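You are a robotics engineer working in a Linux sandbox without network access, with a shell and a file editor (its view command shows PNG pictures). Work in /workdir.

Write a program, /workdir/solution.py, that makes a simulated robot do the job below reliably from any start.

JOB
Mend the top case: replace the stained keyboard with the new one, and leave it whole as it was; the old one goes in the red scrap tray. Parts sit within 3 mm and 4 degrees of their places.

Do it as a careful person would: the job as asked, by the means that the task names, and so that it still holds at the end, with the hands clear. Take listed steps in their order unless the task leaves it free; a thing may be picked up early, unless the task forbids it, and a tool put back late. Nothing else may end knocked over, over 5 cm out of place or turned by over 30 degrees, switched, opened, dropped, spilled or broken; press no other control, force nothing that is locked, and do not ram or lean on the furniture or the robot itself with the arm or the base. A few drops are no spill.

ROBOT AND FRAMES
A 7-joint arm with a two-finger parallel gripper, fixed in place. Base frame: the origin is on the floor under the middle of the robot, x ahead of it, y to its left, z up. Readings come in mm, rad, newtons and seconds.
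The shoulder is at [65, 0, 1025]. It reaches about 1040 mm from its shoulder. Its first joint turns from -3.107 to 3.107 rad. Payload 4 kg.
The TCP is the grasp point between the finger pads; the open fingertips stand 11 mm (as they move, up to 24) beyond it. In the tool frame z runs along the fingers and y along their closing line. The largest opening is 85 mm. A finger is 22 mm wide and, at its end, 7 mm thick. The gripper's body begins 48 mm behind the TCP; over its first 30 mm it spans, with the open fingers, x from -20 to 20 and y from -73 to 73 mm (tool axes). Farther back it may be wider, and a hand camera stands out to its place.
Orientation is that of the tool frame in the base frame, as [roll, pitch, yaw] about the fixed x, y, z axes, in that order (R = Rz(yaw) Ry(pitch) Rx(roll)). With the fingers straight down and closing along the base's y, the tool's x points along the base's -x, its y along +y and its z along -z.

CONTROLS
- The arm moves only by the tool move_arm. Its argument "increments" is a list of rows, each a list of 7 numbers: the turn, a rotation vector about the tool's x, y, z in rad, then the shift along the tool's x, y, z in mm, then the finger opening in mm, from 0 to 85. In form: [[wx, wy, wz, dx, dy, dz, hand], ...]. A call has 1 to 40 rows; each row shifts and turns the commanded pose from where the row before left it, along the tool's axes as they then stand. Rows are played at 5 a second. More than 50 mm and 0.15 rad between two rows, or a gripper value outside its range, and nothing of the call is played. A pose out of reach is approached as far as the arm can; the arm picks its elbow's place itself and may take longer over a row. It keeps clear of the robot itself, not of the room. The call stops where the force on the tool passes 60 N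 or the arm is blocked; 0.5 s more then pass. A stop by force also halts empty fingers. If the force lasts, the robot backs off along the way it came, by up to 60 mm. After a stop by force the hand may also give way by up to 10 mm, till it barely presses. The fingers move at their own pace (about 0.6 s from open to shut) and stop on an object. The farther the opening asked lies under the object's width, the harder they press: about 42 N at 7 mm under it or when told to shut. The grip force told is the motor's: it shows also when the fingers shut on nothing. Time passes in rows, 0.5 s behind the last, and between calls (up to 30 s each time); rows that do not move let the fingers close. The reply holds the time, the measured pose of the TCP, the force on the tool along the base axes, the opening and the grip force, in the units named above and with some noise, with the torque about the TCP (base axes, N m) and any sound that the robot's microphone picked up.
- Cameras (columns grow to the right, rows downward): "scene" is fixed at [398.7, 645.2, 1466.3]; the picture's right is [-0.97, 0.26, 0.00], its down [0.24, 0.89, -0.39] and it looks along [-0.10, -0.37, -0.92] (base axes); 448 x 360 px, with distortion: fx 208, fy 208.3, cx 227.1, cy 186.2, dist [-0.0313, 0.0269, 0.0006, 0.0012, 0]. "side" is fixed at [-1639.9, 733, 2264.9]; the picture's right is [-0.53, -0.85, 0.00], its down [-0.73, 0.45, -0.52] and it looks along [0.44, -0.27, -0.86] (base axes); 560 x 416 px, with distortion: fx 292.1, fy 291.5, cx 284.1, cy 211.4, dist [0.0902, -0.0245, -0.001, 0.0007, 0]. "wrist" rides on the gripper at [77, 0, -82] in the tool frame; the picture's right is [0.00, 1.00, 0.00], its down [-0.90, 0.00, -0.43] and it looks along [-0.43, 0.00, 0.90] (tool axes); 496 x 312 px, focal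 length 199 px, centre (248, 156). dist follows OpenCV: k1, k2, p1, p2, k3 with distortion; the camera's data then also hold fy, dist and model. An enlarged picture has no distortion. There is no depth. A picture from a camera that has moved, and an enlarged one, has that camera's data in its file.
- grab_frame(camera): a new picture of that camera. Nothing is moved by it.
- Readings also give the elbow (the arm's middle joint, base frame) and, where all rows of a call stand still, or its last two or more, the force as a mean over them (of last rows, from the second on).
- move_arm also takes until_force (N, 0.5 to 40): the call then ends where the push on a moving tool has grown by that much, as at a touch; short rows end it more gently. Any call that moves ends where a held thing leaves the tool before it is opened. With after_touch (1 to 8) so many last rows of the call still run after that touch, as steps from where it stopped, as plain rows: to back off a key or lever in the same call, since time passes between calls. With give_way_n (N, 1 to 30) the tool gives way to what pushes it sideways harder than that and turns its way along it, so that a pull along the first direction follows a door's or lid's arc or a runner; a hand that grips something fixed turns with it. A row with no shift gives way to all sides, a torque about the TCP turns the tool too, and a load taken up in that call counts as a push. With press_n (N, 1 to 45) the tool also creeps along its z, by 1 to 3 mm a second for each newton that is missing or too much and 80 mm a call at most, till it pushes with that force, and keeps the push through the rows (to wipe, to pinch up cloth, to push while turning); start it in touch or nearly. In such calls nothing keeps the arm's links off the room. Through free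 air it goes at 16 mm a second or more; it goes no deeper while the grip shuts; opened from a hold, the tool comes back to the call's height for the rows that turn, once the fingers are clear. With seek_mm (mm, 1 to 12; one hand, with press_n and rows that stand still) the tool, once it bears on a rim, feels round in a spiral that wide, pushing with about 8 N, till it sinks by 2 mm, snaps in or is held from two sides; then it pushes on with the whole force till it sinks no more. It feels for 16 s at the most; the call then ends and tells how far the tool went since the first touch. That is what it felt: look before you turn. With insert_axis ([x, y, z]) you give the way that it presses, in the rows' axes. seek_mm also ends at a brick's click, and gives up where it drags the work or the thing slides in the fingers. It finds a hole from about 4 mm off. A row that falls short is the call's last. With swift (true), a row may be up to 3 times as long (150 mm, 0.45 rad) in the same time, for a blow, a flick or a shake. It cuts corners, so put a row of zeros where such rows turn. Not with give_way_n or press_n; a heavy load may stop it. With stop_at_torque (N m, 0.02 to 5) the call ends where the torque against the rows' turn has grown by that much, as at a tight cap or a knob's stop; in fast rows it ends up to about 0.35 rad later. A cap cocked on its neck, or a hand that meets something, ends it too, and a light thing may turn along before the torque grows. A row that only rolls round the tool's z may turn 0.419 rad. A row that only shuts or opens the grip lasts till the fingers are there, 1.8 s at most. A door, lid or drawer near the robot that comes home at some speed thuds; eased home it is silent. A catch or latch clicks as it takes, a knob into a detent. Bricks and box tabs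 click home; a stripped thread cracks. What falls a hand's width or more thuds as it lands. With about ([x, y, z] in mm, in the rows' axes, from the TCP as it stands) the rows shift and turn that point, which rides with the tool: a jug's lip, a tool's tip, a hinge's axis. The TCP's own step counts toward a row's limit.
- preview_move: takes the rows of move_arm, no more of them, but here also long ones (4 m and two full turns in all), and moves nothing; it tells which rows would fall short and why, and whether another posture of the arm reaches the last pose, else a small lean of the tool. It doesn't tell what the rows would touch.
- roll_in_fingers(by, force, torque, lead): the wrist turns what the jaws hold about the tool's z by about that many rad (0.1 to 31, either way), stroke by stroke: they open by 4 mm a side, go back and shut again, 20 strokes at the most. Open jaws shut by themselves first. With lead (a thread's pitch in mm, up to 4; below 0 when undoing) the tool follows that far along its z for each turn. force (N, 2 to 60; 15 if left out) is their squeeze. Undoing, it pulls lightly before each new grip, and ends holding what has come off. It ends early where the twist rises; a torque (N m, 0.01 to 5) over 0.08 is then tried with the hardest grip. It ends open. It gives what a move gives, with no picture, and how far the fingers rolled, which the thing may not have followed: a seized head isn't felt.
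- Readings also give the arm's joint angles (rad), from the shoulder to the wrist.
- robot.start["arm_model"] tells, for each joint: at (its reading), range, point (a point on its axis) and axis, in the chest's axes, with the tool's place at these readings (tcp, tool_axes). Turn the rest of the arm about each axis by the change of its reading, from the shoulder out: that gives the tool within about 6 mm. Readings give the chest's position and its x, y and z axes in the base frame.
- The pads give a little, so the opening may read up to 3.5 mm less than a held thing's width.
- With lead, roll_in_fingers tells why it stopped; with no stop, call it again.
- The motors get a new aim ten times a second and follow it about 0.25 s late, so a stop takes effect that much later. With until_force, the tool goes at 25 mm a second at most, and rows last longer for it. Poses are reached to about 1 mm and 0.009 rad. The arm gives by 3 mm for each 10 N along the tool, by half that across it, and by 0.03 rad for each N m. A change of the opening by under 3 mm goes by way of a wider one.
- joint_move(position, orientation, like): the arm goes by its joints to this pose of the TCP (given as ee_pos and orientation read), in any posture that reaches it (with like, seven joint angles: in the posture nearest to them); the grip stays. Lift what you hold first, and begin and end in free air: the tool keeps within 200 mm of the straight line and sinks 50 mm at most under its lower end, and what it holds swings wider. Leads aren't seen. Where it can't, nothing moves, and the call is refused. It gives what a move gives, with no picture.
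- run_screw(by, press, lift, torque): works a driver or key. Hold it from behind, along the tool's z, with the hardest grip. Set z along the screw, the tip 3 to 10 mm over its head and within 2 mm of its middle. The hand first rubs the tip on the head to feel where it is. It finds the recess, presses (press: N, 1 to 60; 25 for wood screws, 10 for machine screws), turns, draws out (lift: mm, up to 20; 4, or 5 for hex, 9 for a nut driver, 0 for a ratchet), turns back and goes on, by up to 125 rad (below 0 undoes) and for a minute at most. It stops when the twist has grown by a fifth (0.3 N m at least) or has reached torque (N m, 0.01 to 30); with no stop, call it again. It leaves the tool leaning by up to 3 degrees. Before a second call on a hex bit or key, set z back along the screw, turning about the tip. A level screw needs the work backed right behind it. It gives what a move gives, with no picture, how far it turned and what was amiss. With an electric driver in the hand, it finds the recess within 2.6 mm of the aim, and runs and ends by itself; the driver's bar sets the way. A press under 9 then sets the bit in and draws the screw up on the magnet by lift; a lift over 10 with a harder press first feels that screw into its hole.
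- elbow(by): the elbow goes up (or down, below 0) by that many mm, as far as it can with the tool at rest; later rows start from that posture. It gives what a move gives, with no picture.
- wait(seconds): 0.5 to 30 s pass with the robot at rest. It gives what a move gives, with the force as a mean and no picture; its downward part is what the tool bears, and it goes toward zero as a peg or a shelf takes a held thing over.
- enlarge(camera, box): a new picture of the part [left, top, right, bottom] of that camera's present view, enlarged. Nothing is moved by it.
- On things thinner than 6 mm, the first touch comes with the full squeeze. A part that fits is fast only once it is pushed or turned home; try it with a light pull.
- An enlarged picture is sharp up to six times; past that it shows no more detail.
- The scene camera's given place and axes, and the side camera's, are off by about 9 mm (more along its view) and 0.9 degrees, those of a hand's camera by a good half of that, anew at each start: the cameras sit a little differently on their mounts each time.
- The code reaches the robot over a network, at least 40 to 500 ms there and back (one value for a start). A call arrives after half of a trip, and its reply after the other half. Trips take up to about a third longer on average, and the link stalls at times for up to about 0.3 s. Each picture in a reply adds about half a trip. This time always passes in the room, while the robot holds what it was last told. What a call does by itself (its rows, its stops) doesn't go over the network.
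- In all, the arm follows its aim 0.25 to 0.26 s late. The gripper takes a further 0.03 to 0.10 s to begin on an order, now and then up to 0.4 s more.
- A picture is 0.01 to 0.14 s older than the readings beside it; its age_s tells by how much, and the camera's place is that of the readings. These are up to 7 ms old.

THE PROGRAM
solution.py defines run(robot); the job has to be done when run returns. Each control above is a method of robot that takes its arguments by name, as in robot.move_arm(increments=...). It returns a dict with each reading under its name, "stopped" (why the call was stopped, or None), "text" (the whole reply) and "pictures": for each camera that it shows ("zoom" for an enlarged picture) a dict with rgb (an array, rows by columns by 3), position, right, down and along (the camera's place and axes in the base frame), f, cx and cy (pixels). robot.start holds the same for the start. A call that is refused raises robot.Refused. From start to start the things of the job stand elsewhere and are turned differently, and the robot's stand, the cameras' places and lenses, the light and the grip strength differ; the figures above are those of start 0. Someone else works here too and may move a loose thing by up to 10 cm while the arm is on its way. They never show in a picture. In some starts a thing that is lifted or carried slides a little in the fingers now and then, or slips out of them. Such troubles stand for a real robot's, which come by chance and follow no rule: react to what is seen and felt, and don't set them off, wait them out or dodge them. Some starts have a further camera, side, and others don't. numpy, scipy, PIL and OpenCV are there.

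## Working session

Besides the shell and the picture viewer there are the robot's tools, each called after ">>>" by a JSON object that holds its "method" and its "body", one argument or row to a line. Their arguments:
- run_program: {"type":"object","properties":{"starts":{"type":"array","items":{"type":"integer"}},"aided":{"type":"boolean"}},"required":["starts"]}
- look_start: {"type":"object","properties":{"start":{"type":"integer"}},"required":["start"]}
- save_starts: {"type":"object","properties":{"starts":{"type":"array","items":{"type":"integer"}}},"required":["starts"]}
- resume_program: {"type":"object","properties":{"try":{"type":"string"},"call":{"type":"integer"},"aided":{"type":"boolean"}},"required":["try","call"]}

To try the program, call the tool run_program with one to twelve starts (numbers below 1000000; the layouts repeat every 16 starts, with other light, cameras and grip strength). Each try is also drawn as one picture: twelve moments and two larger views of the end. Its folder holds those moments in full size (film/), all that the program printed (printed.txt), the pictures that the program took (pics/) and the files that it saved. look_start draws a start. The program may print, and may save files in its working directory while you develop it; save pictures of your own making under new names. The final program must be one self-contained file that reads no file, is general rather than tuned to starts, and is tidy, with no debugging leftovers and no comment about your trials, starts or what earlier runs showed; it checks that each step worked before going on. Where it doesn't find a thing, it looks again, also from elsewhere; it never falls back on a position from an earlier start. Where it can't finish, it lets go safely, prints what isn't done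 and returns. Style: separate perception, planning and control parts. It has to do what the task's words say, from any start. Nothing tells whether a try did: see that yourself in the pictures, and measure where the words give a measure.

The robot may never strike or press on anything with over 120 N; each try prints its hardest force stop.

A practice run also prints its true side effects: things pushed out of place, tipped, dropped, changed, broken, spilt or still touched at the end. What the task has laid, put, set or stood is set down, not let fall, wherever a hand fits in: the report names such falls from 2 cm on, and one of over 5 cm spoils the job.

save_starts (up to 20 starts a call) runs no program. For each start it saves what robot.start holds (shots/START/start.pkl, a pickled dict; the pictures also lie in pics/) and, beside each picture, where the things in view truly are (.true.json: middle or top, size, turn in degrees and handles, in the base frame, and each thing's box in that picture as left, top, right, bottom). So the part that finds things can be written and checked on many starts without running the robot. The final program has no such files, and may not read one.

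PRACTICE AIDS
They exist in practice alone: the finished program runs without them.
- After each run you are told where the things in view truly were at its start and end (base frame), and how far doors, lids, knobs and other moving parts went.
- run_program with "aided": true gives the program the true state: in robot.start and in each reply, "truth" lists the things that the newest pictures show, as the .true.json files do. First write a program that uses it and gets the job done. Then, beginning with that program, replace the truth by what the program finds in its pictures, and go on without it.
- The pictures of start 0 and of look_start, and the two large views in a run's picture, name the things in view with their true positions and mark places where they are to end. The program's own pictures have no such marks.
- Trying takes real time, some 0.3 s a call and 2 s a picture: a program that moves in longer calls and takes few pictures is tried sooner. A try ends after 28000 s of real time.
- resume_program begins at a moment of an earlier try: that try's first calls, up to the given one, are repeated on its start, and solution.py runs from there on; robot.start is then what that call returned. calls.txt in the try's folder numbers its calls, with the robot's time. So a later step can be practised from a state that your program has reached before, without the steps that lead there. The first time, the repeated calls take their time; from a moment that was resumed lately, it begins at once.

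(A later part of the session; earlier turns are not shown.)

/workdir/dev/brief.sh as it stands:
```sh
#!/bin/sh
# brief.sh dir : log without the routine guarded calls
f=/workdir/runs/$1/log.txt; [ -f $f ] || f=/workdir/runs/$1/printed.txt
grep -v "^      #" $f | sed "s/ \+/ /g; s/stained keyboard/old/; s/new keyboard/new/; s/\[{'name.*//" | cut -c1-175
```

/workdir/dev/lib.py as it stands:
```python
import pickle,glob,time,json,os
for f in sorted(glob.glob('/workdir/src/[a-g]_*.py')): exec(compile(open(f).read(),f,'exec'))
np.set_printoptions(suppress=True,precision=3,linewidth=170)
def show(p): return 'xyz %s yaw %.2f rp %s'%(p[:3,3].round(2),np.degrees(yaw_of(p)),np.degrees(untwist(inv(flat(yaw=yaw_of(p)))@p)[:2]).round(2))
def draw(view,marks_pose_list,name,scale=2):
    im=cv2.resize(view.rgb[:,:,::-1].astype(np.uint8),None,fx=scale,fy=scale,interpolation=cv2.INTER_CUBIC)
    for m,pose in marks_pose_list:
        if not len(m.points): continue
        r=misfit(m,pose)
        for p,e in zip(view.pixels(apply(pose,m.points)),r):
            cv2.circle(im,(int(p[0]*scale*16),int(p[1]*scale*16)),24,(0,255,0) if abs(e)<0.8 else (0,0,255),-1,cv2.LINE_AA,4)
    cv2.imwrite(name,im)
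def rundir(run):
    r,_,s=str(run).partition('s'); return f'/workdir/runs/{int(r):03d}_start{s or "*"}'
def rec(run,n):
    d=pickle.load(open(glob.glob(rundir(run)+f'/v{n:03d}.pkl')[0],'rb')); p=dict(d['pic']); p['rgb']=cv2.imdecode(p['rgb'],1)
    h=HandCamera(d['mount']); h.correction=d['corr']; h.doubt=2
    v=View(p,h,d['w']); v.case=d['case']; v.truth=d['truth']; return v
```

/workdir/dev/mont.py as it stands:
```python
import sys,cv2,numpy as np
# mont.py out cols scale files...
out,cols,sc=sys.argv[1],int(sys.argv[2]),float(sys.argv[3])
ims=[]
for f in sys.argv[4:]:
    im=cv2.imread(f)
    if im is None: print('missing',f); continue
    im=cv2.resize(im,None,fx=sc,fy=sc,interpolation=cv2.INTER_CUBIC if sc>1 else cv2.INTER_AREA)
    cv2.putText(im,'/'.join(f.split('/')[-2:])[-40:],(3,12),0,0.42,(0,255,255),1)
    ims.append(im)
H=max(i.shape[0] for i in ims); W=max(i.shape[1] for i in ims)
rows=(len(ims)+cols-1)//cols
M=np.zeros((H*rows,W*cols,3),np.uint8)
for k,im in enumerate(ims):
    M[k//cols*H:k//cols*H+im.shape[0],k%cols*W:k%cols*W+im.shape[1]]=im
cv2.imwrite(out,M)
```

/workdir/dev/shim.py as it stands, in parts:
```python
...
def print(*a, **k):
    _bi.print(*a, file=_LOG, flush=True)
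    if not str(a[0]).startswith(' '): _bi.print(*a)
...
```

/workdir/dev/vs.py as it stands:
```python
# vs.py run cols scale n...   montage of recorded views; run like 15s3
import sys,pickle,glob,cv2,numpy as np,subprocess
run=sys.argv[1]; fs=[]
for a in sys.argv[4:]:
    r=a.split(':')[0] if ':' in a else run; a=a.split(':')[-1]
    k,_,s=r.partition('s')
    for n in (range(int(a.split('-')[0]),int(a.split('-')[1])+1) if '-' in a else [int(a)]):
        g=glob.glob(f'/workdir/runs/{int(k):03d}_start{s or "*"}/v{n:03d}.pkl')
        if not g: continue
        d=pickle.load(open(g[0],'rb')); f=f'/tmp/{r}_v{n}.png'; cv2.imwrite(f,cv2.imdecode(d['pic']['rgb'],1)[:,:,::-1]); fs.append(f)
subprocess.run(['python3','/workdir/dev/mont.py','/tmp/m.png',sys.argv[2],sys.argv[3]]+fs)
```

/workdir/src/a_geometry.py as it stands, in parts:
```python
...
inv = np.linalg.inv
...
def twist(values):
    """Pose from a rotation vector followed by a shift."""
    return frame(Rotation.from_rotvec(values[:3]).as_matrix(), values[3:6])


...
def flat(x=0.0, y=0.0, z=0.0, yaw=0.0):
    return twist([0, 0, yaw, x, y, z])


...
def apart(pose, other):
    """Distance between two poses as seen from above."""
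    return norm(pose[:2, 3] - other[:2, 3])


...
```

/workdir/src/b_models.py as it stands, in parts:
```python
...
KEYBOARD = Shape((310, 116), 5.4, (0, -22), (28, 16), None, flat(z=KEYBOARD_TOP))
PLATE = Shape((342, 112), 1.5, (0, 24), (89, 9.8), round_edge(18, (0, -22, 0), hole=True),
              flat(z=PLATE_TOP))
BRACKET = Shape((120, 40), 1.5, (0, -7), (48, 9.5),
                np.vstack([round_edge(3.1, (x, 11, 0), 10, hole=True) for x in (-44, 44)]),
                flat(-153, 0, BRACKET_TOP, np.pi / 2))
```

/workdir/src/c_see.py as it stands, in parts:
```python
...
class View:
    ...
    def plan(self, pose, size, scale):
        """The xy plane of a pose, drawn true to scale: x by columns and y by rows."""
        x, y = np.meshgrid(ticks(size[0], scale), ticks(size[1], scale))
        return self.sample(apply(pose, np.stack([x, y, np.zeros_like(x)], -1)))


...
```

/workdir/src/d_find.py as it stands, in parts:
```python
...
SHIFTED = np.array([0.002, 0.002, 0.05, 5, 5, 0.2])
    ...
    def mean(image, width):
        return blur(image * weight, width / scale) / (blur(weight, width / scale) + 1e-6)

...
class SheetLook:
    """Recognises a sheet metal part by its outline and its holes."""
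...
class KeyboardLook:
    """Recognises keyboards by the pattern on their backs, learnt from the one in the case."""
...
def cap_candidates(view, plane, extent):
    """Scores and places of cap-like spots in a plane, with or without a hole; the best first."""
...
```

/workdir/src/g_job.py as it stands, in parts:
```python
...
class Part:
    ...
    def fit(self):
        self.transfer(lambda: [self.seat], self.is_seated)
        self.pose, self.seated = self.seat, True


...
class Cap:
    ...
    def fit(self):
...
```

```bash
cd /workdir; grep "FELL SHORT\|FAILED\|NOT SHOWN\|False" runs/021_start*/log.txt | cut -c1-200; echo; dev/brief.sh 021_start35 | sed -n '/INJECTED/,$p' | grep -v "gauge\|grasp" | cut -c1-150 | head -100
```

```text
runs/021_start33/log.txt:  v68 cap NOT SHOWN [109.43 -82.54   8.6 ] y90.00 rp[0. 0.] | true-est xy [-5.1 -0. ] yaw -1.0 tilt 0 z [753.0, 764.0]
runs/021_start33/log.txt:  v77 cap NOT SHOWN [145.78 -80.59   8.6 ] y90.00 rp[0. 0.] | true-est xy [-5.   1.3] yaw -2.0 tilt 0 z [753.0, 764.0]
runs/021_start35/log.txt:  v109 cap far left cap False 0.38 [-146.88  -81.17    8.6 ] y90.00 rp[0. 0.] | true-est xy [ 4.5 -2.9] yaw 15.0 tilt 90 z [751.0, 767.0]
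runs/021_start35/log.txt:  take FAILED far left cap
runs/021_start36/log.txt:  take FAILED far left cap
runs/021_start36/log.txt:  take FAILED far left cap
runs/021_start47/log.txt:  v55 cap NOT SHOWN [-146.39  -82.02    8.6 ] y90.00 rp[0. 0.] | true-est xy [-0.4 -0.1] yaw -0.1 tilt 0 z [753.0, 764.0]
runs/021_start47/log.txt:  v62 cap NOT SHOWN [-107.95  -82.3     8.6 ] y90.00 rp[0. 0.] | true-est xy [-0.4  0.2] yaw -0.1 tilt 0 z [753.0, 764.0]
runs/021_start47/log.txt:  v71 pick new keyboard False [-327.3    92.02   -4.73] y-90.14 rp[-0.06 -0.21]

INJECTED at [ 43.3 -89.6 58.1] y159.36 rp[179.91 0. ]
The bracket has slipped out of the fingers.
 v75 recognise 0.98 [ 60.58 -106.97 4.16] y167.95 rp[-1.05 1.1 ]
 located bracket [ 60.58 -106.97 4.16] y167.95 rp[-1.05 1.1 ] | true-est xy [ 0.5 -0.4] yaw 0.1 tilt 0 z [753.0, 764.0]
 v76 pick bracket True [ 61.55 -106.58 4.48] y168.19 rp[-1.04 1.11]
 lower bracket 0.40 [-0.52 0.12 0.4 ] y0.01 rp[-0.02 0.17]
 v80 recognise 0.89 [-153.46 0.57 10.33] y89.92 rp[-1.9 0.25]
 located bracket [-153.46 0.57 10.33] y89.92 rp[-1.9 0.25] | true-est xy [-0.2 -0.4] yaw 0.1 tilt 0 z [760.0, 771.0]
 seated bracket True
 v82 cap near left cap True 0.92 [-108.29 -81.33 8.6 ] y90.00 rp[0. 0.] | true-est xy [ 0.7 -0.3] yaw 0.0 tilt 0 z [753.0, 764.0]
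INJECTED at [-158.53 -48.33 52.2 ] y90.04 rp[-179.91 0. ]
The near left cap has slipped out of the fingers.
 v87 identify 1.00 lying down [-118.28 -79.84 12.56] y98.52 rp[0. 0.] | true-est xy [ 0.2 -1.3] yaw -0.5 tilt 87 z [751.0, 767.0]
 v89 identify 0.95 lying down [-117.22 -80.13 9.92] y98.10 rp[0. 0.] | true-est xy [ 0.5 -0.2] yaw -0.1 tilt 87 z [751.0, 767.0]
 located near left cap lying down [-117.22 -80.13 9.92] y98.10 rp[0. 0.] | true-est xy [ 0.5 -0.2] yaw -0.1 tilt 87 z [751.0, 767.0]
 v90 cap near left cap True 0.88 [-117.13 -80.19 9.92] y98.84 rp[0. 0.] | true-est xy [ 0.6 -0.1] yaw -0.8 tilt 87 z [751.0, 767.0]
 v95 identify 1.00 lying down [-55.77 -88.15 11.07] y176.47 rp[0. 0.] | true-est xy [0.6 0.2] yaw 11.6 tilt 89 z [751.0, 767.0]
 v97 identify 1.00 lying down [-55.7 -87.8 9.87] y-171.50 rp[0. 0.] | true-est xy [0.2 0.3] yaw -0.5 tilt 89 z [751.0, 767.0]
 located near left cap lying down [-55.7 -87.8 9.87] y-171.50 rp[0. 0.] | true-est xy [0.2 0.3] yaw -0.5 tilt 89 z [751.0, 767.0]
 v98 cap near left cap True 1.00 [-56.59 -87.68 9.87] y8.96 rp[0. 0.] | true-est xy [ 0.1 -0.6] yaw -0.9 tilt 89 z [751.0, 767.0]
 v103 identify 1.00 upright [-59.07 -88.35 7.52] y90.00 rp[0. 0.] | true-est xy [ 0.8 -0.1] yaw -8.0 tilt 0 z [753.0, 764.0]
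 v105 identify 0.95 upright [-58.96 -88.24 9.26] y90.00 rp[0. 0.] | true-est xy [0.7 0. ] yaw -8.0 tilt 0 z [753.0, 764.0]
 located near left cap upright [-58.96 -88.24 9.26] y90.00 rp[0. 0.] | true-est xy [0.7 0. ] yaw -8.0 tilt 0 z [753.0, 764.0]
 v106 cap near left cap True 1.00 [-59.16 -88.18 9.26] y90.00 rp[0. 0.] | true-est xy [ 0.6 -0.2] yaw -8.0 tilt 0 z [753.0, 764.0]
 v107 cap near left cap True 1.00 [-107.88 -82. 8.6 ] y90.00 rp[0. 0.] | true-est xy [0.4 0.1] yaw -9.0 tilt 0 z [753.0, 764.0]
 v108 cap near left cap True 1.00 [-108.2 -82.02 8.6 ] y90.00 rp[0. 0.] | true-est xy [ 0.4 -0.2] yaw -9.0 tilt 0 z [753.0, 764.0]
 v109 cap far left cap False 0.38 [-146.88 -81.17 8.6 ] y90.00 rp[0. 0.] | true-est xy [ 4.5 -2.9] yaw 15.0 tilt 90 z [751.0, 767.0]
 take FAILED far left cap
 v114 identify 1.00 lying down [-143.94 -77.65 7.59] y-165.63 rp[0. 0.] | true-est xy [1. 0.1] yaw 0.7 tilt 90 z [751.0, 767.0]
 v116 identify 0.99 lying down [-143.99 -77.33 10.13] y-165.34 rp[0. 0.] | true-est xy [0.7 0. ] yaw 0.4 tilt 90 z [751.0, 767.0]
 located far left cap lying down [-143.99 -77.33 10.13] y-165.34 rp[0. 0.] | true-est xy [0.7 0. ] yaw 0.4 tilt 90 z [751.0, 767.0]
 v117 cap far left cap True 1.00 [-143.69 -77.38 10.13] y-165.31 rp[0. 0.] | true-est xy [0.8 0.3] yaw 0.3 tilt 90 z [751.0, 767.0]
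 v122 identify 1.00 lying down [-56.18 -87.52 7.56] y171.44 rp[0. 0.] | true-est xy [-0. -0.2] yaw 16.6 tilt 90 z [751.0, 767.0]
 v124 identify 0.99 lying down [-55.95 -87.69 10.1 ] y-172.89 rp[0. 0.] | true-est xy [0.1 0.1] yaw 0.9 tilt 90 z [751.0, 767.0]
 located far left cap lying down [-55.95 -87.69 10.1 ] y-172.89 rp[0. 0.] | true-est xy [0.1 0.1] yaw 0.9 tilt 90 z [751.0, 767.0]
 v125 cap far left cap True 0.96 [-56.1 -87.58 10.1 ] y7.41 rp[0. 0.] | true-est xy [ 0. -0.1] yaw 0.6 tilt 90 z [751.0, 767.0]
 v130 identify 1.00 upright [-57.64 -88.95 7.5 ] y90.00 rp[0. 0.] | true-est xy [0.4 0.4] yaw -11.0 tilt 0 z [753.0, 764.0]
 v132 identify 1.00 upright [-57.66 -88.63 9.49] y90.00 rp[0. 0.] | true-est xy [0.1 0.3] yaw -11.0 tilt 0 z [753.0, 764.0]
 located far left cap upright [-57.66 -88.63 9.49] y90.00 rp[0. 0.] | true-est xy [0.1 0.3] yaw -11.0 tilt 0 z [753.0, 764.0]
 v133 cap far left cap True 0.96 [-57.62 -88.57 9.49] y90.00 rp[0. 0.] | true-est xy [0. 0.4] yaw -11.0 tilt 0 z [753.0, 764.0]
 v134 cap far left cap True 1.00 [-145.87 -82.13 8.6 ] y90.00 rp[0. 0.] | true-est xy [0.5 0.1] yaw -11.0 tilt 0 z [753.0, 764.0]
 v135 cap far left cap True 1.00 [-145.95 -82.4 8.6 ] y90.00 rp[0. 0.] | true-est xy [0.8 0.1] yaw -11.0 tilt 0 z [753.0, 764.0]
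 v136 cap far right cap True 1.00 [146.01 -82.09 8.6 ] y90.00 rp[0. 0.] | true-est xy [0.6 0. ] yaw 0.0 tilt 0 z [753.0, 764.0]
 v137 cap near right cap True 1.00 [107.81 -82.77 8.6 ] y90.00 rp[0. 0.] | true-est xy [ 1.3 -0.2] yaw 0.0 tilt 0 z [753.0, 764.0]
 v138 tray ('1.00', '[305.37 -68.19 13.53] y-93.78 rp[-0. -0.]') 
 v139 recognise 1.00 [305.04 -68.08 -0.33] y-93.81 rp[-0. -0.11]
 located old [305.04 -68.08 -0.33] y-93.81 rp[-0. -0.11] | true-est xy [0.7 0.1] yaw -0.2 tilt 0 z [744.0, 765.0]
The keyboard is replaced.
END clock 937.8 calls 569 views 140 cpu 75 max q [1.17 0.98 1.54 2.5 0.95 1.16 2.18] min elbow 1255.1
```

```bash
cd /workdir; dev/brief.sh 021_start36 | sed -n '/INJECTED/,$p' | grep -v "gauge\|grasp" | cut -c1-150 | head -50; echo;  dev/brief.sh 021_start47 | sed -n '/INJECTED/,$p' | grep -v "gauge\|grasp" | cut -c1-150 | head -30; echo; dev/brief.sh 021_start33 | grep -v "gauge\|grasp" | cut -c1-150 | head -60
```

```text
INJECTED at [-157.81 14.23 51.14] y89.98 rp[-179.79 -0. ]
The far left cap has slipped out of the fingers.
 v31 identify 1.00 lying down [-154.32 37.64 15.91] y72.01 rp[0. 0.] | true-est xy [-0.1 -0.6] yaw 0.0 tilt 90 z [760.0, 775.0]
 v33 identify 0.95 lying down [-154.44 37.39 17.76] y72.07 rp[0. 0.] | true-est xy [ 0.1 -0.5] yaw -0.0 tilt 90 z [760.0, 775.0]
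 located far left cap lying down [-154.44 37.39 17.76] y72.07 rp[0. 0.] | true-est xy [ 0.1 -0.5] yaw -0.0 tilt 90 z [760.0, 775.0]
 v34 cap far left cap True 1.00 [-154.31 36.89 17.76] y71.22 rp[0. 0.] | true-est xy [ 0.4 -0. ] yaw 0.8 tilt 90 z [760.0, 775.0]
 take FAILED far left cap
 v39 identify 1.00 lying down [-154.49 37.22 14.41] y71.91 rp[0. 0.] | true-est xy [ 0.3 -0.4] yaw 0.1 tilt 90 z [760.0, 775.0]
 v41 identify 0.96 lying down [-154.5 37.14 17.49] y-108.60 rp[0. 0.] | true-est xy [ 0.3 -0.3] yaw 0.7 tilt 90 z [760.0, 775.0]
 located far left cap lying down [-154.5 37.14 17.49] y-108.60 rp[0. 0.] | true-est xy [ 0.3 -0.3] yaw 0.7 tilt 90 z [760.0, 775.0]
 v42 cap far left cap True 1.00 [-154.05 37.49 17.49] y-108.73 rp[0. 0.] | true-est xy [-0.2 -0.3] yaw 0.8 tilt 90 z [760.0, 775.0]
 take FAILED far left cap
 v47 identify 1.00 lying down [-154.45 37.3 14.61] y71.84 rp[0. 0.] | true-est xy [ 0.2 -0.4] yaw 0.2 tilt 90 z [760.0, 775.0]
 v49 identify 0.95 lying down [-154.5 37.21 17.95] y72.67 rp[0. 0.] | true-est xy [ 0.3 -0.4] yaw -0.6 tilt 90 z [760.0, 775.0]
 located far left cap lying down [-154.5 37.21 17.95] y72.67 rp[0. 0.] | true-est xy [ 0.3 -0.4] yaw -0.6 tilt 90 z [760.0, 775.0]
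 v50 cap far left cap True 1.00 [-154.47 36.8 17.95] y70.84 rp[0. 0.] | true-est xy [ 0.6 -0.1] yaw 1.2 tilt 90 z [760.0, 775.0]
 v55 identify 1.00 lying down [-55.17 -87.73 10.67] y-164.41 rp[0. 0.] | true-est xy [-0.4 -0.8] yaw -6.5 tilt 87 z [751.0, 767.0]
 v57 identify 0.95 lying down [-55.1 -87.81 9.25] y-164.88 rp[0. 0.] | true-est xy [-0.4 -0.7] yaw -6.1 tilt 87 z [751.0, 767.0]
 located far left cap lying down [-55.1 -87.81 9.25] y-164.88 rp[0. 0.] | true-est xy [-0.4 -0.7] yaw -6.1 tilt 87 z [751.0, 767.0]
 v58 cap far left cap True 0.88 [-55.52 -87.52 9.25] y15.82 rp[0. 0.] | true-est xy [-0.3 -1.2] yaw -6.8 tilt 87 z [751.0, 767.0]
 v63 identify 1.00 upside down [-56.87 -86.73 9.58] y90.00 rp[0. 0.] | true-est xy [ 0.1 -0.7] yaw -3.9 tilt 180 z [753.0, 764.0]
 v65 identify 0.98 upside down [-56.95 -86.75 9.19] y90.00 rp[0. 0.] | true-est xy [ 0.1 -0.8] yaw -3.9 tilt 180 z [753.0, 764.0]
 located far left cap upside down [-56.95 -86.75 9.19] y90.00 rp[0. 0.] | true-est xy [ 0.1 -0.8] yaw -3.9 tilt 180 z [753.0, 764.0]
 v66 cap far left cap True 0.77 [-57.07 -86.41 9.19] y16.36 rp[0. 0.] | true-est xy [-0. -1.1] yaw -20.3 tilt 180 z [753.0, 764.0]
 v71 identify 0.92 lying down [-63.99 -86.45 7.49] y-165.40 rp[0. 0.] | true-est xy [ 0.9 -1. ] yaw -5.5 tilt 87 z [751.0, 767.0]
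 v73 identify 0.97 lying down [-63.89 -86.46 9.6 ] y-164.83 rp[0. 0.] | true-est xy [ 0.8 -0.9] yaw -6.1 tilt 87 z [751.0, 767.0]
 located far left cap lying down [-63.89 -86.46 9.6 ] y-164.83 rp[0. 0.] | true-est xy [ 0.8 -0.9] yaw -6.1 tilt 87 z [751.0, 767.0]
 v74 cap far left cap True 1.00 [-63.87 -85.96 9.6 ] y14.80 rp[0. 0.] | true-est xy [ 0.5 -1.2] yaw -5.7 tilt 87 z [751.0, 767.0]
 v79 identify 1.00 upright [-66.06 -86.72 7.79] y90.00 rp[0. 0.] | true-est xy [ 0.5 -0.2] yaw 35.1 tilt 0 z [753.0, 764.0]
 v81 identify 0.98 upright [-65.94 -86.76 8.91] y90.00 rp[0. 0.] | true-est xy [ 0.5 -0.1] yaw 35.1 tilt 0 z [753.0, 764.0]
 located far left cap upright [-65.94 -86.76 8.91] y90.00 rp[0. 0.] | true-est xy [ 0.5 -0.1] yaw 35.1 tilt 0 z [753.0, 764.0]
 v82 cap far left cap True 1.00 [-66. -86.82 8.91] y90.00 rp[0. 0.] | true-est xy [ 0.6 -0.1] yaw 35.1 tilt 0 z [753.0, 764.0]
 v83 cap far left cap True 0.96 [-146.37 -80.72 8.6 ] y90.00 rp[0. 0.] | true-est xy [ 1. -0.3] yaw 35.1 tilt 0 z [753.0, 764.0]
 v85 cap near left cap True 0.92 [-163.89 -44.1 17.5 ] y90.00 rp[0. 0.] | true-est xy [ 0.5 -0.6] yaw 0.1 tilt 0 z [762.0, 773.0]
 v86 cap near left cap True 1.00 [-108.54 -82.61 8.6 ] y90.00 rp[0. 0.] | true-est xy [ 0.6 -0.2] yaw 0.1 tilt 0 z [753.0, 764.0]
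 v87 pick bracket True [-153. 0. 10.94] y90.00 rp[0. 0.]
 lower bracket -0.56 [ 0.55 0.22 -0.56] y0.19 rp[ 0.03 -0.13]
 v91 recognise 0.95 [ 102.71 -122.29 3.88] y-179.76 rp[ 0.76 -0.15]
 located bracket [ 102.71 -122.29 3.88] y-179.76 rp[ 0.76 -0.15] | true-est xy [ 0.5 -0.7] yaw -0.2 tilt 0 z [753.0, 764.0]
 v92 plain True [ 0. -211. -8.5] y-0.00 rp[0. 0.]
 v92 pick plate True [0. 0. 9.64] y-0.00 rp[0. 0.]
 lower plate -0.43 [ 0.81 0.37 -0.43] y-0.10 rp[-0.02 -0.08]
 v96 recognise 0.94 [ -0.96 -222.94 -8.88] y-0.03 rp[ 0. -0.83]
 located plate [ -0.96 -222.94 -8.88] y-0.03 rp[ 0. -0.83] | true-est xy [ 1. -0.9] yaw 0.1 tilt 0 z [740.0, 751.0]
 v98 recognise 1.00 [-305.15 -38.17 -4.91] y-73.34 rp[-0.03 -0.02]
 v99 recognise 1.00 [-305.19 -38.43 -4.78] y-73.37 rp[0.04 0.01]
 located new [-305.19 -38.43 -4.78] y-73.37 rp[0.04 0.01] | true-est xy [0.3 0.4] yaw 0.4 tilt 0 z [740.0, 761.0]
 v100 tray ('1.00', '[323.1 -49.48 13.62] y-94.74 rp[-0. 0.]') 
 v101 tray ('1.00', '[323.33 -49.05 13.53] y-94.73 rp[-0. -0.01]') 
 v101 pick old True [0. 0. 8.24] y-0.00 rp[0. 0.]

INJECTED at [-226.41 -61.58 65.72] y89.99 rp[168.09 -0.42]
The new has slipped out of the fingers.
 v78 recognise 1.00 [-236.57 -44.38 6.03] y-89.29 rp[11.42 -0.2 ]
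 v79 recognise 1.00 [-236.73 -44.59 6.08] y-89.30 rp[11.59 -0.24]
 located new [-236.73 -44.59 6.08] y-89.30 rp[11.59 -0.24] | true-est xy [-0.8 0.6] yaw 0.2 tilt 12 z [739.0, 784.0]
 v80 pick new True [-236.07 -44.75 6.15] y-89.35 rp[11.57 -0.22]
 lower new -0.21 [-0.27 0.65 -0.21] y-0.05 rp[-0.04 0.03]
 v86 recognise 1.00 [-0.43 -0.29 7.84] y-0.02 rp[-0.05 -0.04]
 located new [-0.43 -0.29 7.84] y-0.02 rp[-0.05 -0.04] | true-est xy [0.6 0. ] yaw -0.1 tilt 0 z [753.0, 774.0]
 seated new True
 v88 recognise 0.96 [ -0.9 -224. -9.48] y0.29 rp[ 0.26 -0.6 ]
 located plate [ -0.9 -224. -9.48] y0.29 rp[ 0.26 -0.6 ] | true-est xy [ 0.8 -0.9] yaw -0.4 tilt 0 z [740.0, 751.0]
 v89 pick plate True [ 1.09 -224.18 -8.68] y0.19 rp[ 0.24 -0.55]
 lower plate -0.24 [-0.08 -0.16 -0.24] y0.24 rp[-0.07 0.04]
 v93 recognise 0.94 [-0.22 -0.19 9.35] y0.15 rp[-0.07 0.22]
 located plate [-0.22 -0.19 9.35] y0.15 rp[-0.07 0.22] | true-est xy [0.3 0.1] yaw -0.3 tilt 0 z [758.0, 770.0]
 seated plate True
 v94 recognise 0.95 [ 103.36 -123.28 3.48] y-179.96 rp[ 2.59 -0.3 ]
 located bracket [ 103.36 -123.28 3.48] y-179.96 rp[ 2.59 -0.3 ] | true-est xy [-0.1 0.4] yaw -0.1 tilt 0 z [753.0, 764.0]
 v95 pick bracket True [ 103.79 -122.99 4.06] y-179.72 rp[ 2.58 -0.3 ]
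 lower bracket -0.20 [ 0.25 -0.32 -0.2 ] y0.06 rp[ 0.22 -0.1 ]
 v99 recognise 0.98 [-153.64 0.04 9.99] y89.82 rp[ 4.1 -0.7]
 located bracket [-153.64 0.04 9.99] y89.82 rp[ 4.1 -0.7] | true-est xy [0.9 0.6] yaw 0.1 tilt 0 z [760.0, 771.0]
 seated bracket True
 v101 cap near left cap True 0.96 [-107.97 -82.32 9.13] y90.00 rp[0. 0.] | true-est xy [-0.4 0.2] yaw -0.1 tilt 0 z [753.0, 764.0]
 v102 cap far left cap True 0.95 [-146.47 -81.89 8.69] y90.00 rp[0. 0.] | true-est xy [-0.4 -0.3] yaw -0.1 tilt 0 z [753.0, 764.0]
 v103 cap far right cap True 1.00 [145.53 -81.64 8.6 ] y90.00 rp[0. 0.] | true-est xy [-0.4 0.7] yaw -0.1 tilt 0 z [753.0, 764.0]
 v104 cap near right cap True 1.00 [107.34 -81.42 8.6 ] y90.00 rp[0. 0.] | true-est xy [0.5 0.5] yaw -0.1 tilt 0 z [753.0, 764.0]
 v105 tray ('1.00', '[347.39 -62.59 13.48] y-109.54 rp[-0. 0.]') 
 v106 recognise 1.00 [348.09 -61.61 -0.68] y-109.71 rp[ 0. -0.17]

 holder 0.46 [496. 98.4 750. ] y90.00 rp[0. 0.]
 holder 0.50 [496. 86.4 750. ] y90.00 rp[0. 0.]
 holder 0.44 [496. 95.4 750. ] y90.00 rp[0. 0.]
 cal [524.66 89.46 748.88] y-90.03 rp[0. 0.] sup 0.96 corr [1.56 3.03 4.92] [ 3.39 3.85 -5.7 ] | true-est xy [0.3 0.5] yaw 0.0 tilt 0 z [758.0, 770.0]
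 cal [524.73 89.4 749.58] y-90.04 rp[0. 0.] sup 0.81 corr [0.82 2.63 4.18] [ 3.64 3.78 -6.28] | true-est xy [0.3 0.6] yaw 0.0 tilt 0 z [758.0, 770.0]
 v20 cap near right cap True 0.83 [163.95 -44.22 15.9 ] y90.00 rp[0. 0.] | true-est xy [0.6 0.5] yaw 0.0 tilt 0 z [760.0, 771.0]
 v21 cap near right cap True 1.00 [109.43 -82.54 8.6 ] y90.00 rp[0. 0.] | true-est xy [0.9 1. ] yaw 1.0 tilt 0 z [753.0, 764.0]
 v23 cap far right cap True 0.88 [164.06 43.87 15.9 ] y90.00 rp[0. 0.] | true-est xy [0.5 0.7] yaw 0.0 tilt 0 z [760.0, 771.0]
 v24 cap far right cap True 1.00 [145.78 -80.59 8.6 ] y90.00 rp[0. 0.] | true-est xy [-0. 0.3] yaw 0.0 tilt 0 z [753.0, 764.0]
 v26 cap far left cap True 0.96 [-164. 43.76 17.5 ] y90.00 rp[0. 0.] | true-est xy [0.4 0.6] yaw 0.0 tilt 0 z [762.0, 773.0]
 v27 cap far left cap True 1.00 [-146.46 -82.32 8.6 ] y90.00 rp[0. 0.] | true-est xy [0.5 0.1] yaw 0.0 tilt 0 z [753.0, 764.0]
 v29 cap near left cap True 0.96 [-164.04 -44.17 17.5 ] y90.00 rp[0. 0.] | true-est xy [0.3 0.5] yaw 0.0 tilt 0 z [762.0, 773.0]
 v30 cap near left cap True 0.95 [-106.79 -83.36 8.6 ] y90.00 rp[0. 0.] | true-est xy [0.6 0.7] yaw 0.0 tilt 0 z [753.0, 764.0]
 v31 pick bracket True [-153. 0. 11.02] y90.00 rp[0. 0.]
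 lower bracket -0.63 [-0.11 -0.05 -0.63] y0.01 rp[-0.01 -0.07]
 v35 recognise 0.98 [ 103.99 -123.84 3.89] y-179.93 rp[-1.05 0.46]
 located bracket [ 103.99 -123.84 3.89] y-179.93 rp[-1.05 0.46] | true-est xy [1.2 0.5] yaw -0.0 tilt 0 z [753.0, 764.0]
 v36 plain True [ 0. -211. -8.5] y-0.00 rp[0. 0.]
 v36 pick plate True [0. 0. 9.62] y-0.00 rp[0. 0.]
 lower plate 0.11 [0.15 0.49 0.11] y-0.09 rp[ 0.07 -0.35]
 v40 recognise 0.95 [ -0.62 -224.84 -9.57] y-0.11 rp[ 0.93 -0.73]
 located plate [ -0.62 -224.84 -9.57] y-0.11 rp[ 0.93 -0.73] | true-est xy [ 1.1 -0.2] yaw 0.1 tilt 0 z [740.0, 751.0]
 v42 recognise 1.00 [-306.87 111.89 -4.7 ] y-97.43 rp[0.1 0.04]
 v43 recognise 1.00 [-307.08 111.78 -4.56] y-97.40 rp[0.19 0.01]
 located new [-307.08 111.78 -4.56] y-97.40 rp[0.19 0.01] | true-est xy [0.3 0.6] yaw 0.4 tilt 0 z [740.0, 761.0]
 v44 tray ('1.00', '[323.06 -60.34 13.34] y-91.89 rp[0. 0.01]') 
 v45 tray ('1.00', '[322.9 -60.57 13.28] y-91.94 rp[-0. 0.]') 
 v45 pick old True [0. 0. 8.42] y-0.00 rp[0. 0.]
 lower old 0.54 [ 0.32 -0.14 0.54] y0.18 rp[0.24 0.14]
 v51 tray ('1.00', '[322.98 -60.15 13.11] y-91.87 rp[-0. -0.]') 
 v52 recognise 1.00 [322.49 -60.99 -0.53] y-91.76 rp[-0.01 0. ]
 located old [322.49 -60.99 -0.53] y-91.76 rp[-0.01 0. ] | true-est xy [0.5 0. ] yaw -0.2 tilt 0 z [744.0, 765.0]
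 v54 recognise 1.00 [-306.72 111.92 -4.47] y-97.42 rp[ 0.08 -0.01]
 located new [-306.72 111.92 -4.47] y-97.42 rp[ 0.08 -0.01] | true-est xy [0.1 1. ] yaw 0.5 tilt 0 z [740.0, 761.0]
 v55 pick new True [-307.03 111.47 -4.55] y-97.44 rp[ 0.08 -0.01]
INJECTED at [ 1.32 -22.43 61.02] y-179.78 rp[-179.91 0. ]
The new has slipped out of the fingers.
 v61 recognise 1.00 [ 1.05 -30.1 14.37] y0.28 rp[-5.99 0.08]
 v62 recognise 1.00 [ 0.95 -30.05 14.2 ] y0.29 rp[-6.1 0.06]
 located new [ 0.95 -30.05 14.2 ] y0.29 rp[-6.1 0.06] | true-est xy [1.3 0.5] yaw -0.3 tilt 6 z [753.0, 786.0]
 v63 pick new True [ 0.83 -29.7 14.34] y0.28 rp[-6.07 0.06]
 lower new 0.62 [-0.73 0.48 0.62] y-0.14 rp[-0.12 -0.29]
 v67 recognise 1.00 [-0.03 -0.31 8.36] y-0.20 rp[-0.12 0.01]
 located new [-0.03 -0.31 8.36] y-0.20 rp[-0.12 0.01] | true-est xy [0.6 0.6] yaw 0.2 tilt 0 z [753.0, 774.0]
 seated new True
 v68 cap NOT SHOWN [109.43 -82.54 8.6 ] y90.00 rp[0. 0.] | true-est xy [-5.1 -0. ] yaw -1.0 tilt 0 z [753.0, 764.0]
 v73 identify 1.00 upright [110.64 -88.27 7.85] y90.00 rp[0. 0.] | true-est xy [0.6 1.2] yaw -1.0 tilt 0 z [753.0, 764.0]
 v75 identify 0.98 upright [110.54 -88.29 8.78] y90.00 rp[0. 0.] | true-est xy [0.6 1.1] yaw -1.0 tilt 0 z [753.0, 764.0]
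 located near right cap upright [110.54 -88.29 8.78] y90.00 rp[0. 0.] | true-est xy [0.6 1.1] yaw -1.0 tilt 0 z [753.0, 764.0]
 v76 cap near right cap True 1.00 [110.5 -88.11 8.78] y90.00 rp[0. 0.] | true-est xy [0.5 1. ] yaw -1.0 tilt 0 z [753.0, 764.0]
 v77 cap near right cap True 0.95 [109.07 -82.67 8.6 ] y90.00 rp[0. 0.] | true-est xy [1. 0.6] yaw -2.0 tilt 0 z [753.0, 764.0]
 v77 cap NOT SHOWN [145.78 -80.59 8.6 ] y90.00 rp[0. 0.] | true-est xy [-5. 1.3] yaw -2.0 tilt 0 z [753.0, 764.0]
 v82 identify 1.00 upright [145.47 -85.98 7.98] y90.00 rp[0. 0.] | true-est xy [0.3 1. ] yaw -2.0 tilt 0 z [753.0, 764.0]
 v84 identify 0.98 upright [145.41 -85.88 8.71] y90.00 rp[0. 0.] | true-est xy [0.2 0.9] yaw -2.0 tilt 0 z [753.0, 764.0]
 located far right cap upright [145.41 -85.88 8.71] y90.00 rp[0. 0.] | true-est xy [0.2 0.9] yaw -2.0 tilt 0 z [753.0, 764.0]
 v85 recognise 0.96 [ -0.55 -224.58 -9.15] y-0.17 rp[ 0.6 -0.72]
 located plate [ -0.55 -224.58 -9.15] y-0.17 rp[ 0.6 -0.72] | true-est xy [ 0.8 -0.1] yaw 0.2 tilt 0 z [740.0, 751.0]
 v86 pick plate True [ 0.63 -224.21 -8.72] y0.03 rp[ 0.58 -0.72]
 lower plate -0.18 [ 0.7 -0.08 -0.18] y0.06 rp[-0.01 -0.24]
 v90 recognise 0.96 [ 0.89 -0.78 9.67] y-0.02 rp[0.01 0.1 ]
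```

```bash
cd /workdir; grep -B14 -A14 "pick new keyboard False" runs/021_start47/log.txt | cut -c1-210; grep -A4 "NOT SHOWN" runs/021_start47/log.txt | cut -c1-160; python3 dev/vs.py 21s47 2 1.6 55 62 70 71
```

```text
  v55 cap NOT SHOWN [-146.39  -82.02    8.6 ] y90.00 rp[0. 0.] | true-est xy [-0.4 -0.1] yaw -0.1 tilt 0 z [753.0, 764.0]
  v60 identify 1.00 upright [-146.64  -81.9     7.32] y90.00 rp[0. 0.] | true-est xy [-0.3 -0.4] yaw -0.1 tilt 0 z [753.0, 764.0]
  v62 identify 1.00 upright [-146.43  -81.96    8.69] y90.00 rp[0. 0.] | true-est xy [-0.4 -0.2] yaw -0.1 tilt 0 z [753.0, 764.0]
  located far left cap upright [-146.43  -81.96    8.69] y90.00 rp[0. 0.] | true-est xy [-0.4 -0.2] yaw -0.1 tilt 0 z [753.0, 764.0]
  v62 cap NOT SHOWN [-107.95  -82.3     8.6 ] y90.00 rp[0. 0.] | true-est xy [-0.4  0.2] yaw -0.1 tilt 0 z [753.0, 764.0]
  v67 identify 1.00 upright [-108.03  -82.09    7.49] y90.00 rp[0. 0.] | true-est xy [-0.5 -0. ] yaw -0.1 tilt 0 z [753.0, 764.0]
  v69 identify 1.00 upright [-108.01  -82.03    9.13] y90.00 rp[0. 0.] | true-est xy [-0.5 -0. ] yaw -0.1 tilt 0 z [753.0, 764.0]
  located near left cap upright [-108.01  -82.03    9.13] y90.00 rp[0. 0.] | true-est xy [-0.5 -0. ] yaw -0.1 tilt 0 z [753.0, 764.0]
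  v70 recognise 1.00 [-331.15   88.3    -4.79] y-89.90 rp[-0.06 -0.22]
  located new keyboard [-331.15   88.3    -4.79] y-89.90 rp[-0.06 -0.22] | true-est xy [-0.7 -0.2] yaw -0.2 tilt 0 z [740.0, 761.0]
  grasp (array([-0.43,  0.  , -0.9 ]), array([-0.9 ,  0.  ,  0.43]), '[-0.   0.   8.4] y0.00 rp[0. 0.]')
      #228 t477 {'until_force': 4} tip [-348.72   91.55    5.68] F [0.0, 0.1, 0.2] w 28.3 q [ 1.6  1.3  0.2  0.5  0.2  1.  -0.8]  
      #229 t480 {'until_force': 3.0} tip [-349.29   92.3     0.2 ] F [-0.4, -0.3, 1.7] w 28.3 q [ 1.6  1.3  0.2  0.5  0.2  1.  -0.8] stopped in row 8: the force on the tool changed by as much a 
      #230 t482 {'press_n': 3.0} tip [-349.47   93.6     0.11] F [-0.59, -0.43, 2.25] w 28.3 q [ 1.6  1.3  0.2  0.4  0.2  1.  -0.8]  
  v71 pick new keyboard False [-327.3    92.02   -4.73] y-90.14 rp[-0.06 -0.21]
  v72 recognise 1.00 [-327.46  167.13   -4.65] y-90.05 rp[-0.02 -0.22]
  v73 recognise 1.00 [-327.1   166.98   -4.59] y-90.07 rp[-0.01 -0.22]
  located new keyboard [-327.1   166.98   -4.59] y-90.07 rp[-0.01 -0.22] | true-est xy [-0.1 -0.1] yaw -0.0 tilt 0 z [740.0, 761.0]
  grasp (array([-0.64,  0.  , -0.76]), array([-0.76,  0.  ,  0.64]), '[-0.   0.   8.4] y0.00 rp[0. 0.]')
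      #249 t520 {'until_force': 4} tip [-349.17  167.17    8.87] F [-0.3, 0.2, -0.8] w 28.2 q [ 1.6  1.4  0.4  0.4  0.2  0.8 -0.9]  
      #250 t523 {'until_force': 3.0} tip [-350.34  167.31    2.57] F [-0.6, 0.5, 0.9] w 28.2 q [ 1.6  1.4  0.4  0.4  0.2  0.8 -0.9] stopped in row 9: the force on the tool changed by as much a 
      #251 t525 {'press_n': 3.0} tip [-349.95  169.35    2.32] F [-0.41, -0.71, 1.82] w 28.2 q [ 1.6  1.4  0.4  0.4  0.2  0.8 -0.9]  
      #256 t533 {'until_force': 15} tip [-349.25  167.68   15.19] F [-0.5, -0.8, -1.0] w 12.1 q [ 1.6  1.4  0.4  0.4  0.2  0.9 -0.9]  
      #257 t536 {'until_force': 15} tip [-349.32  168.     43.56] F [0.2, 0.5, -1.3] w 12.1 q [ 1.6  1.4  0.4  0.4  0.2  0.9 -0.9]  
  v74 pick new keyboard True [-327.17  167.23   -4.78] y-90.09 rp[-0.02 -0.19]
  v75 gauge new keyboard None sup 1.00 handle [-8.17  0.28 33.07] x [-759.    4. -651.] y [  -4. 1000.   10.] | true-est xy [-0.6 -0.4] yaw -0.0 tilt 1 z [775.0, 801.0]
  v76 gauge new keyboard None sup 1.00 handle [-8.17  0.31 33.06] x [-759.    4. -651.] y [  -4. 1000.   11.] | true-est xy [ 0.  -0.1] yaw -0.2 tilt 0 z [781.0, 804.0]
  v77 gauge new keyboard None sup 1.00 handle [-8.15  0.33 33.06] x [-759.    4. -651.] y [  -5. 1000.   11.] | true-est xy [-0.3 -0. ] yaw -0.1 tilt 0 z [780.0, 803.0]
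INJECTED at [-226.41  -61.58   65.72] y89.99 rp[168.09  -0.42]
  v55 cap NOT SHOWN [-146.39  -82.02    8.6 ] y90.00 rp[0. 0.] | true-est xy [-0.4 -0.1] yaw -0.1 tilt 0 z [753.0, 764.0]
  v60 identify 1.00 upright [-146.64  -81.9     7.32] y90.00 rp[0. 0.] | true-est xy [-0.3 -0.4] yaw -0.1 tilt 0 z [753.0, 764.0]
  v62 identify 1.00 upright [-146.43  -81.96    8.69] y90.00 rp[0. 0.] | true-est xy [-0.4 -0.2] yaw -0.1 tilt 0 z [753.0, 764.0]
  located far left cap upright [-146.43  -81.96    8.69] y90.00 rp[0. 0.] | true-est xy [-0.4 -0.2] yaw -0.1 tilt 0 z [753.0, 764.0]
  v62 cap NOT SHOWN [-107.95  -82.3     8.6 ] y90.00 rp[0. 0.] | true-est xy [-0.4  0.2] yaw -0.1 tilt 0 z [753.0, 764.0]
  v67 identify 1.00 upright [-108.03  -82.09    7.49] y90.00 rp[0. 0.] | true-est xy [-0.5 -0. ] yaw -0.1 tilt 0 z [753.0, 764.0]
  v69 identify 1.00 upright [-108.01  -82.03    9.13] y90.00 rp[0. 0.] | true-est xy [-0.5 -0. ] yaw -0.1 tilt 0 z [753.0, 764.0]
  located near left cap upright [-108.01  -82.03    9.13] y90.00 rp[0. 0.] | true-est xy [-0.5 -0. ] yaw -0.1 tilt 0 z [753.0, 764.0]
  v70 recognise 1.00 [-331.15   88.3    -4.79] y-89.90 rp[-0.06 -0.22]
```

View /tmp/m.png

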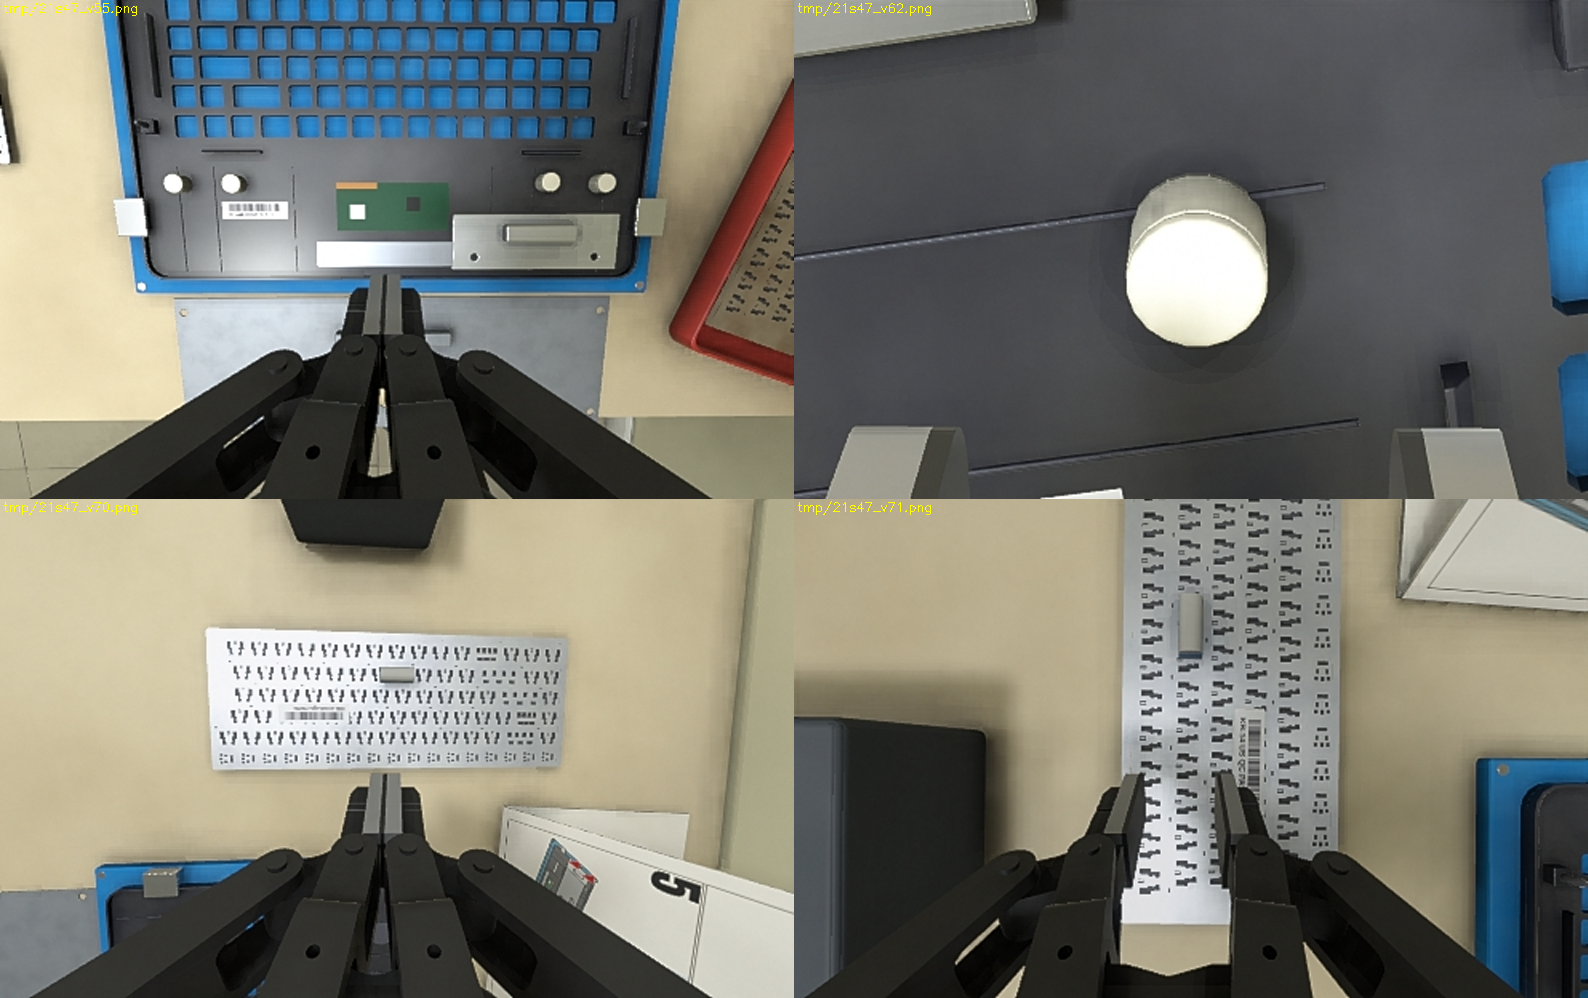

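```bash
cd /workdir; ls shots | tr '\n' ' '; cat > dev/t_pre.py <<'EOF'
exec(open('/workdir/dev/lib.py').read())
import re
def parse(s):
    m=re.search(r'\[([^\]]*)\] y(\S+) rp\[([^\]]*)\]',s); p=np.array(m[1].split(),float); rp=np.radians(np.array(m[3].split(),float))
    return flat(*p,np.radians(float(m[2])))@twist([*rp,0,0,0,0])
for d in sorted(glob.glob('runs/02[01]_start*')):
    run=f"{int(d[5:8])}s{d.split('start')[1]}"; L=open(d+'/log.txt').read().splitlines(); look=None; out=[]; last={}
    for l in L:
        m=re.match(r'\s+located (new keyboard|stained keyboard|plate|bracket) ',l)
        if m: last[m[1]]=parse(l)
        m=re.match(r'\s+v(\d+) recognise',l)
        if m: lastv=int(m[1])
        if l.startswith('  located new keyboard') and look is None:
            n=lastv
            while True:   # the view in which the look was learnt
                n-=1; v=rec(run,n); e=(inv(v.case)@v.pose)[:3,3]
                if abs(e[0])<15 and abs(e[1])<80 and e[2]<260: break
            look=KeyboardLook(v,v.case@KEYBOARD.seat)
        m=re.match(r'\s+v(\d+) pick (new keyboard|stained keyboard|plate|bracket) (\w+)',l)
        if m and m[2] in last:
            v=rec(run,int(m[1])); lk=look if 'keyb' in m[2] else SheetLook(PLATE if m[2]=='plate' else BRACKET)
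            f=lk.fit([v],v.case@last[m[2]],SHIFTED,(4,2,1.5)); out.append('%s %s %.2f'%(m[2][:3],m[3][0],f.support))
    print(run,out)
v=rec('21s47',55)
for x in (-146.4,-108,107.4,145.5):
    p=v.case@flat(x,-82,14.2); print(v.plan(p,(4,4),1)[0].mean((0,1)).round(),[(round(s,2),apart(q,p).round(1)) for s,q in cap_candidates(v,p,(36,36))])
# false matches of the keyboard at whole pitches
run='21s47'; v=rec(run,41); look=KeyboardLook(v,v.case@KEYBOARD.seat); print((inv(v.case)@v.pose)[:3,3])
v=rec(run,71); true=v.case@flat(-327.1,167,-4.6,np.radians(-90.07))
for dy in (-19,0,19):
  print(dy,[(dx,round(look.fit([v],true@flat(dx,dy),SHIFTED,(4,2,1.5)).support,2)) for dx in np.arange(-10,11)*9.5])
EOF
python3 dev/t_pre.py
```

```text
0 1 10 11 12 13 14 15 2 3 4 5 6 7 8 9 20s11 ['new T 1.00', 'pla T 0.67', 'bra T 0.97']
20s12 ['new T 1.00', 'pla T 0.93', 'bra T 0.81']
20s13 ['pla T 0.98', 'pla T 0.98', 'new T 1.00', 'pla T 0.71', 'bra T 0.81']
20s14 ['sta T 1.00', 'new T 1.00', 'pla T 0.76', 'bra T 0.93']
20s15 ['new T 1.00', 'new T 1.00', 'pla T 0.76', 'bra T 0.74']
20s21 ['new T 1.00', 'pla T 0.85', 'bra T 0.92']
21s32 ['pla T 0.90', 'new T 1.00', 'new T 1.00', 'pla T 0.83', 'bra T 0.93']
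21s33 ['new T 1.00', 'new T 1.00', 'pla T 0.80', 'bra T 0.90']
21s34 ['sta T 1.00', 'new T 1.00', 'pla T 0.90', 'pla T 0.93', 'bra T 0.86']
21s35 ['new T 1.00', 'pla T 0.71', 'bra T 0.90', 'bra T 0.93']
21s36 ['new T 1.00', 'new T 1.00', 'pla T 0.89', 'bra T 0.88']
21s47 ['new F 0.52', 'new T 1.00', 'new T 1.00', 'pla T 1.00', 'bra T 0.93']
[255. 255. 255.] [(np.float32(0.32), np.float64(9.8))]
[255. 255. 255.] [(np.float32(0.32), np.float64(10.2))]
[210. 208. 181.] [(np.float32(0.81), np.float64(1.4))]
[197. 194. 168.] [(np.float32(0.77), np.float64(1.4))]
[ -72.118 -195.537  141.622]
-19 [(np.float64(-95.0), np.float64(0.12)), (np.float64(-85.5), 0.0), (np.float64(-76.0), np.float64(0.12)), (np.float64(-66.5), 0.0), (np.float64(-57.0), 0.0), (np.float64(-47.5), 0.0), (np.float64(-38.0), 0.0), (np.float64(-28.5), 0.0), (np.float64(-19.0), 0.0), (np.float64(-9.5), 0.0), (np.float64(0.0), 0.0), (np.float64(9.5), 0.0), (np.float64(19.0), 0.0), (np.float64(28.5), 0.0), (np.float64(38.0), 0.0), (np.float64(47.5), 0.0), (np.float64(57.0), 0.0), (np.float64(66.5), 0.0), (np.float64(76.0), 0.0), (np.float64(85.5), 0.0), (np.float64(95.0), 0.0)]
0 [(np.float64(-95.0), np.float64(0.65)), (np.float64(-85.5), 0.0), (np.float64(-76.0), np.float64(0.63)), (np.float64(-66.5), 0.0), (np.float64(-57.0), np.float64(0.61)), (np.float64(-47.5), 0.0), (np.float64(-38.0), np.float64(0.68)), (np.float64(-28.5), 0.0), (np.float64(-19.0), np.float64(0.71)), (np.float64(-9.5), 0.0), (np.float64(0.0), np.float64(0.71)), (np.float64(9.5), 0.0), (np.float64(19.0), np.float64(0.7)), (np.float64(28.5), 0.0), (np.float64(38.0), np.float64(0.57)), (np.float64(47.5), 0.0), (np.float64(57.0), np.float64(0.5)), (np.float64(66.5), 0.0), (np.float64(76.0), np.float64(0.5)), (np.float64(85.5), 0.0), (np.float64(95.0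), 0.0)]
19 [(np.float64(-95.0), np.float64(0.19)), (np.float64(-85.5), 0.0), (np.float64(-76.0), np.float64(0.18)), (np.float64(-66.5), 0.0), (np.float64(-57.0), np.float64(0.15)), (np.float64(-47.5), 0.0), (np.float64(-38.0), np.float64(0.17)), (np.float64(-28.5), np.float64(0.25)), (np.float64(-19.0), np.float64(0.2)), (np.float64(-9.5), np.float64(0.35)), (np.float64(0.0), np.float64(0.19)), (np.float64(9.5), np.float64(0.43)), (np.float64(19.0), 0.0), (np.float64(28.5), np.float64(0.36)), (np.float64(38.0), 0.0), (np.float64(47.5), np.float64(0.38)), (np.float64(57.0), 0.0), (np.float64(66.5), np.float64(0.5)), (np.float64(76.0), 0.0), (np.float64(85.5), np.float64(0.5)), (np.float64(95.0), 0.0)]
```

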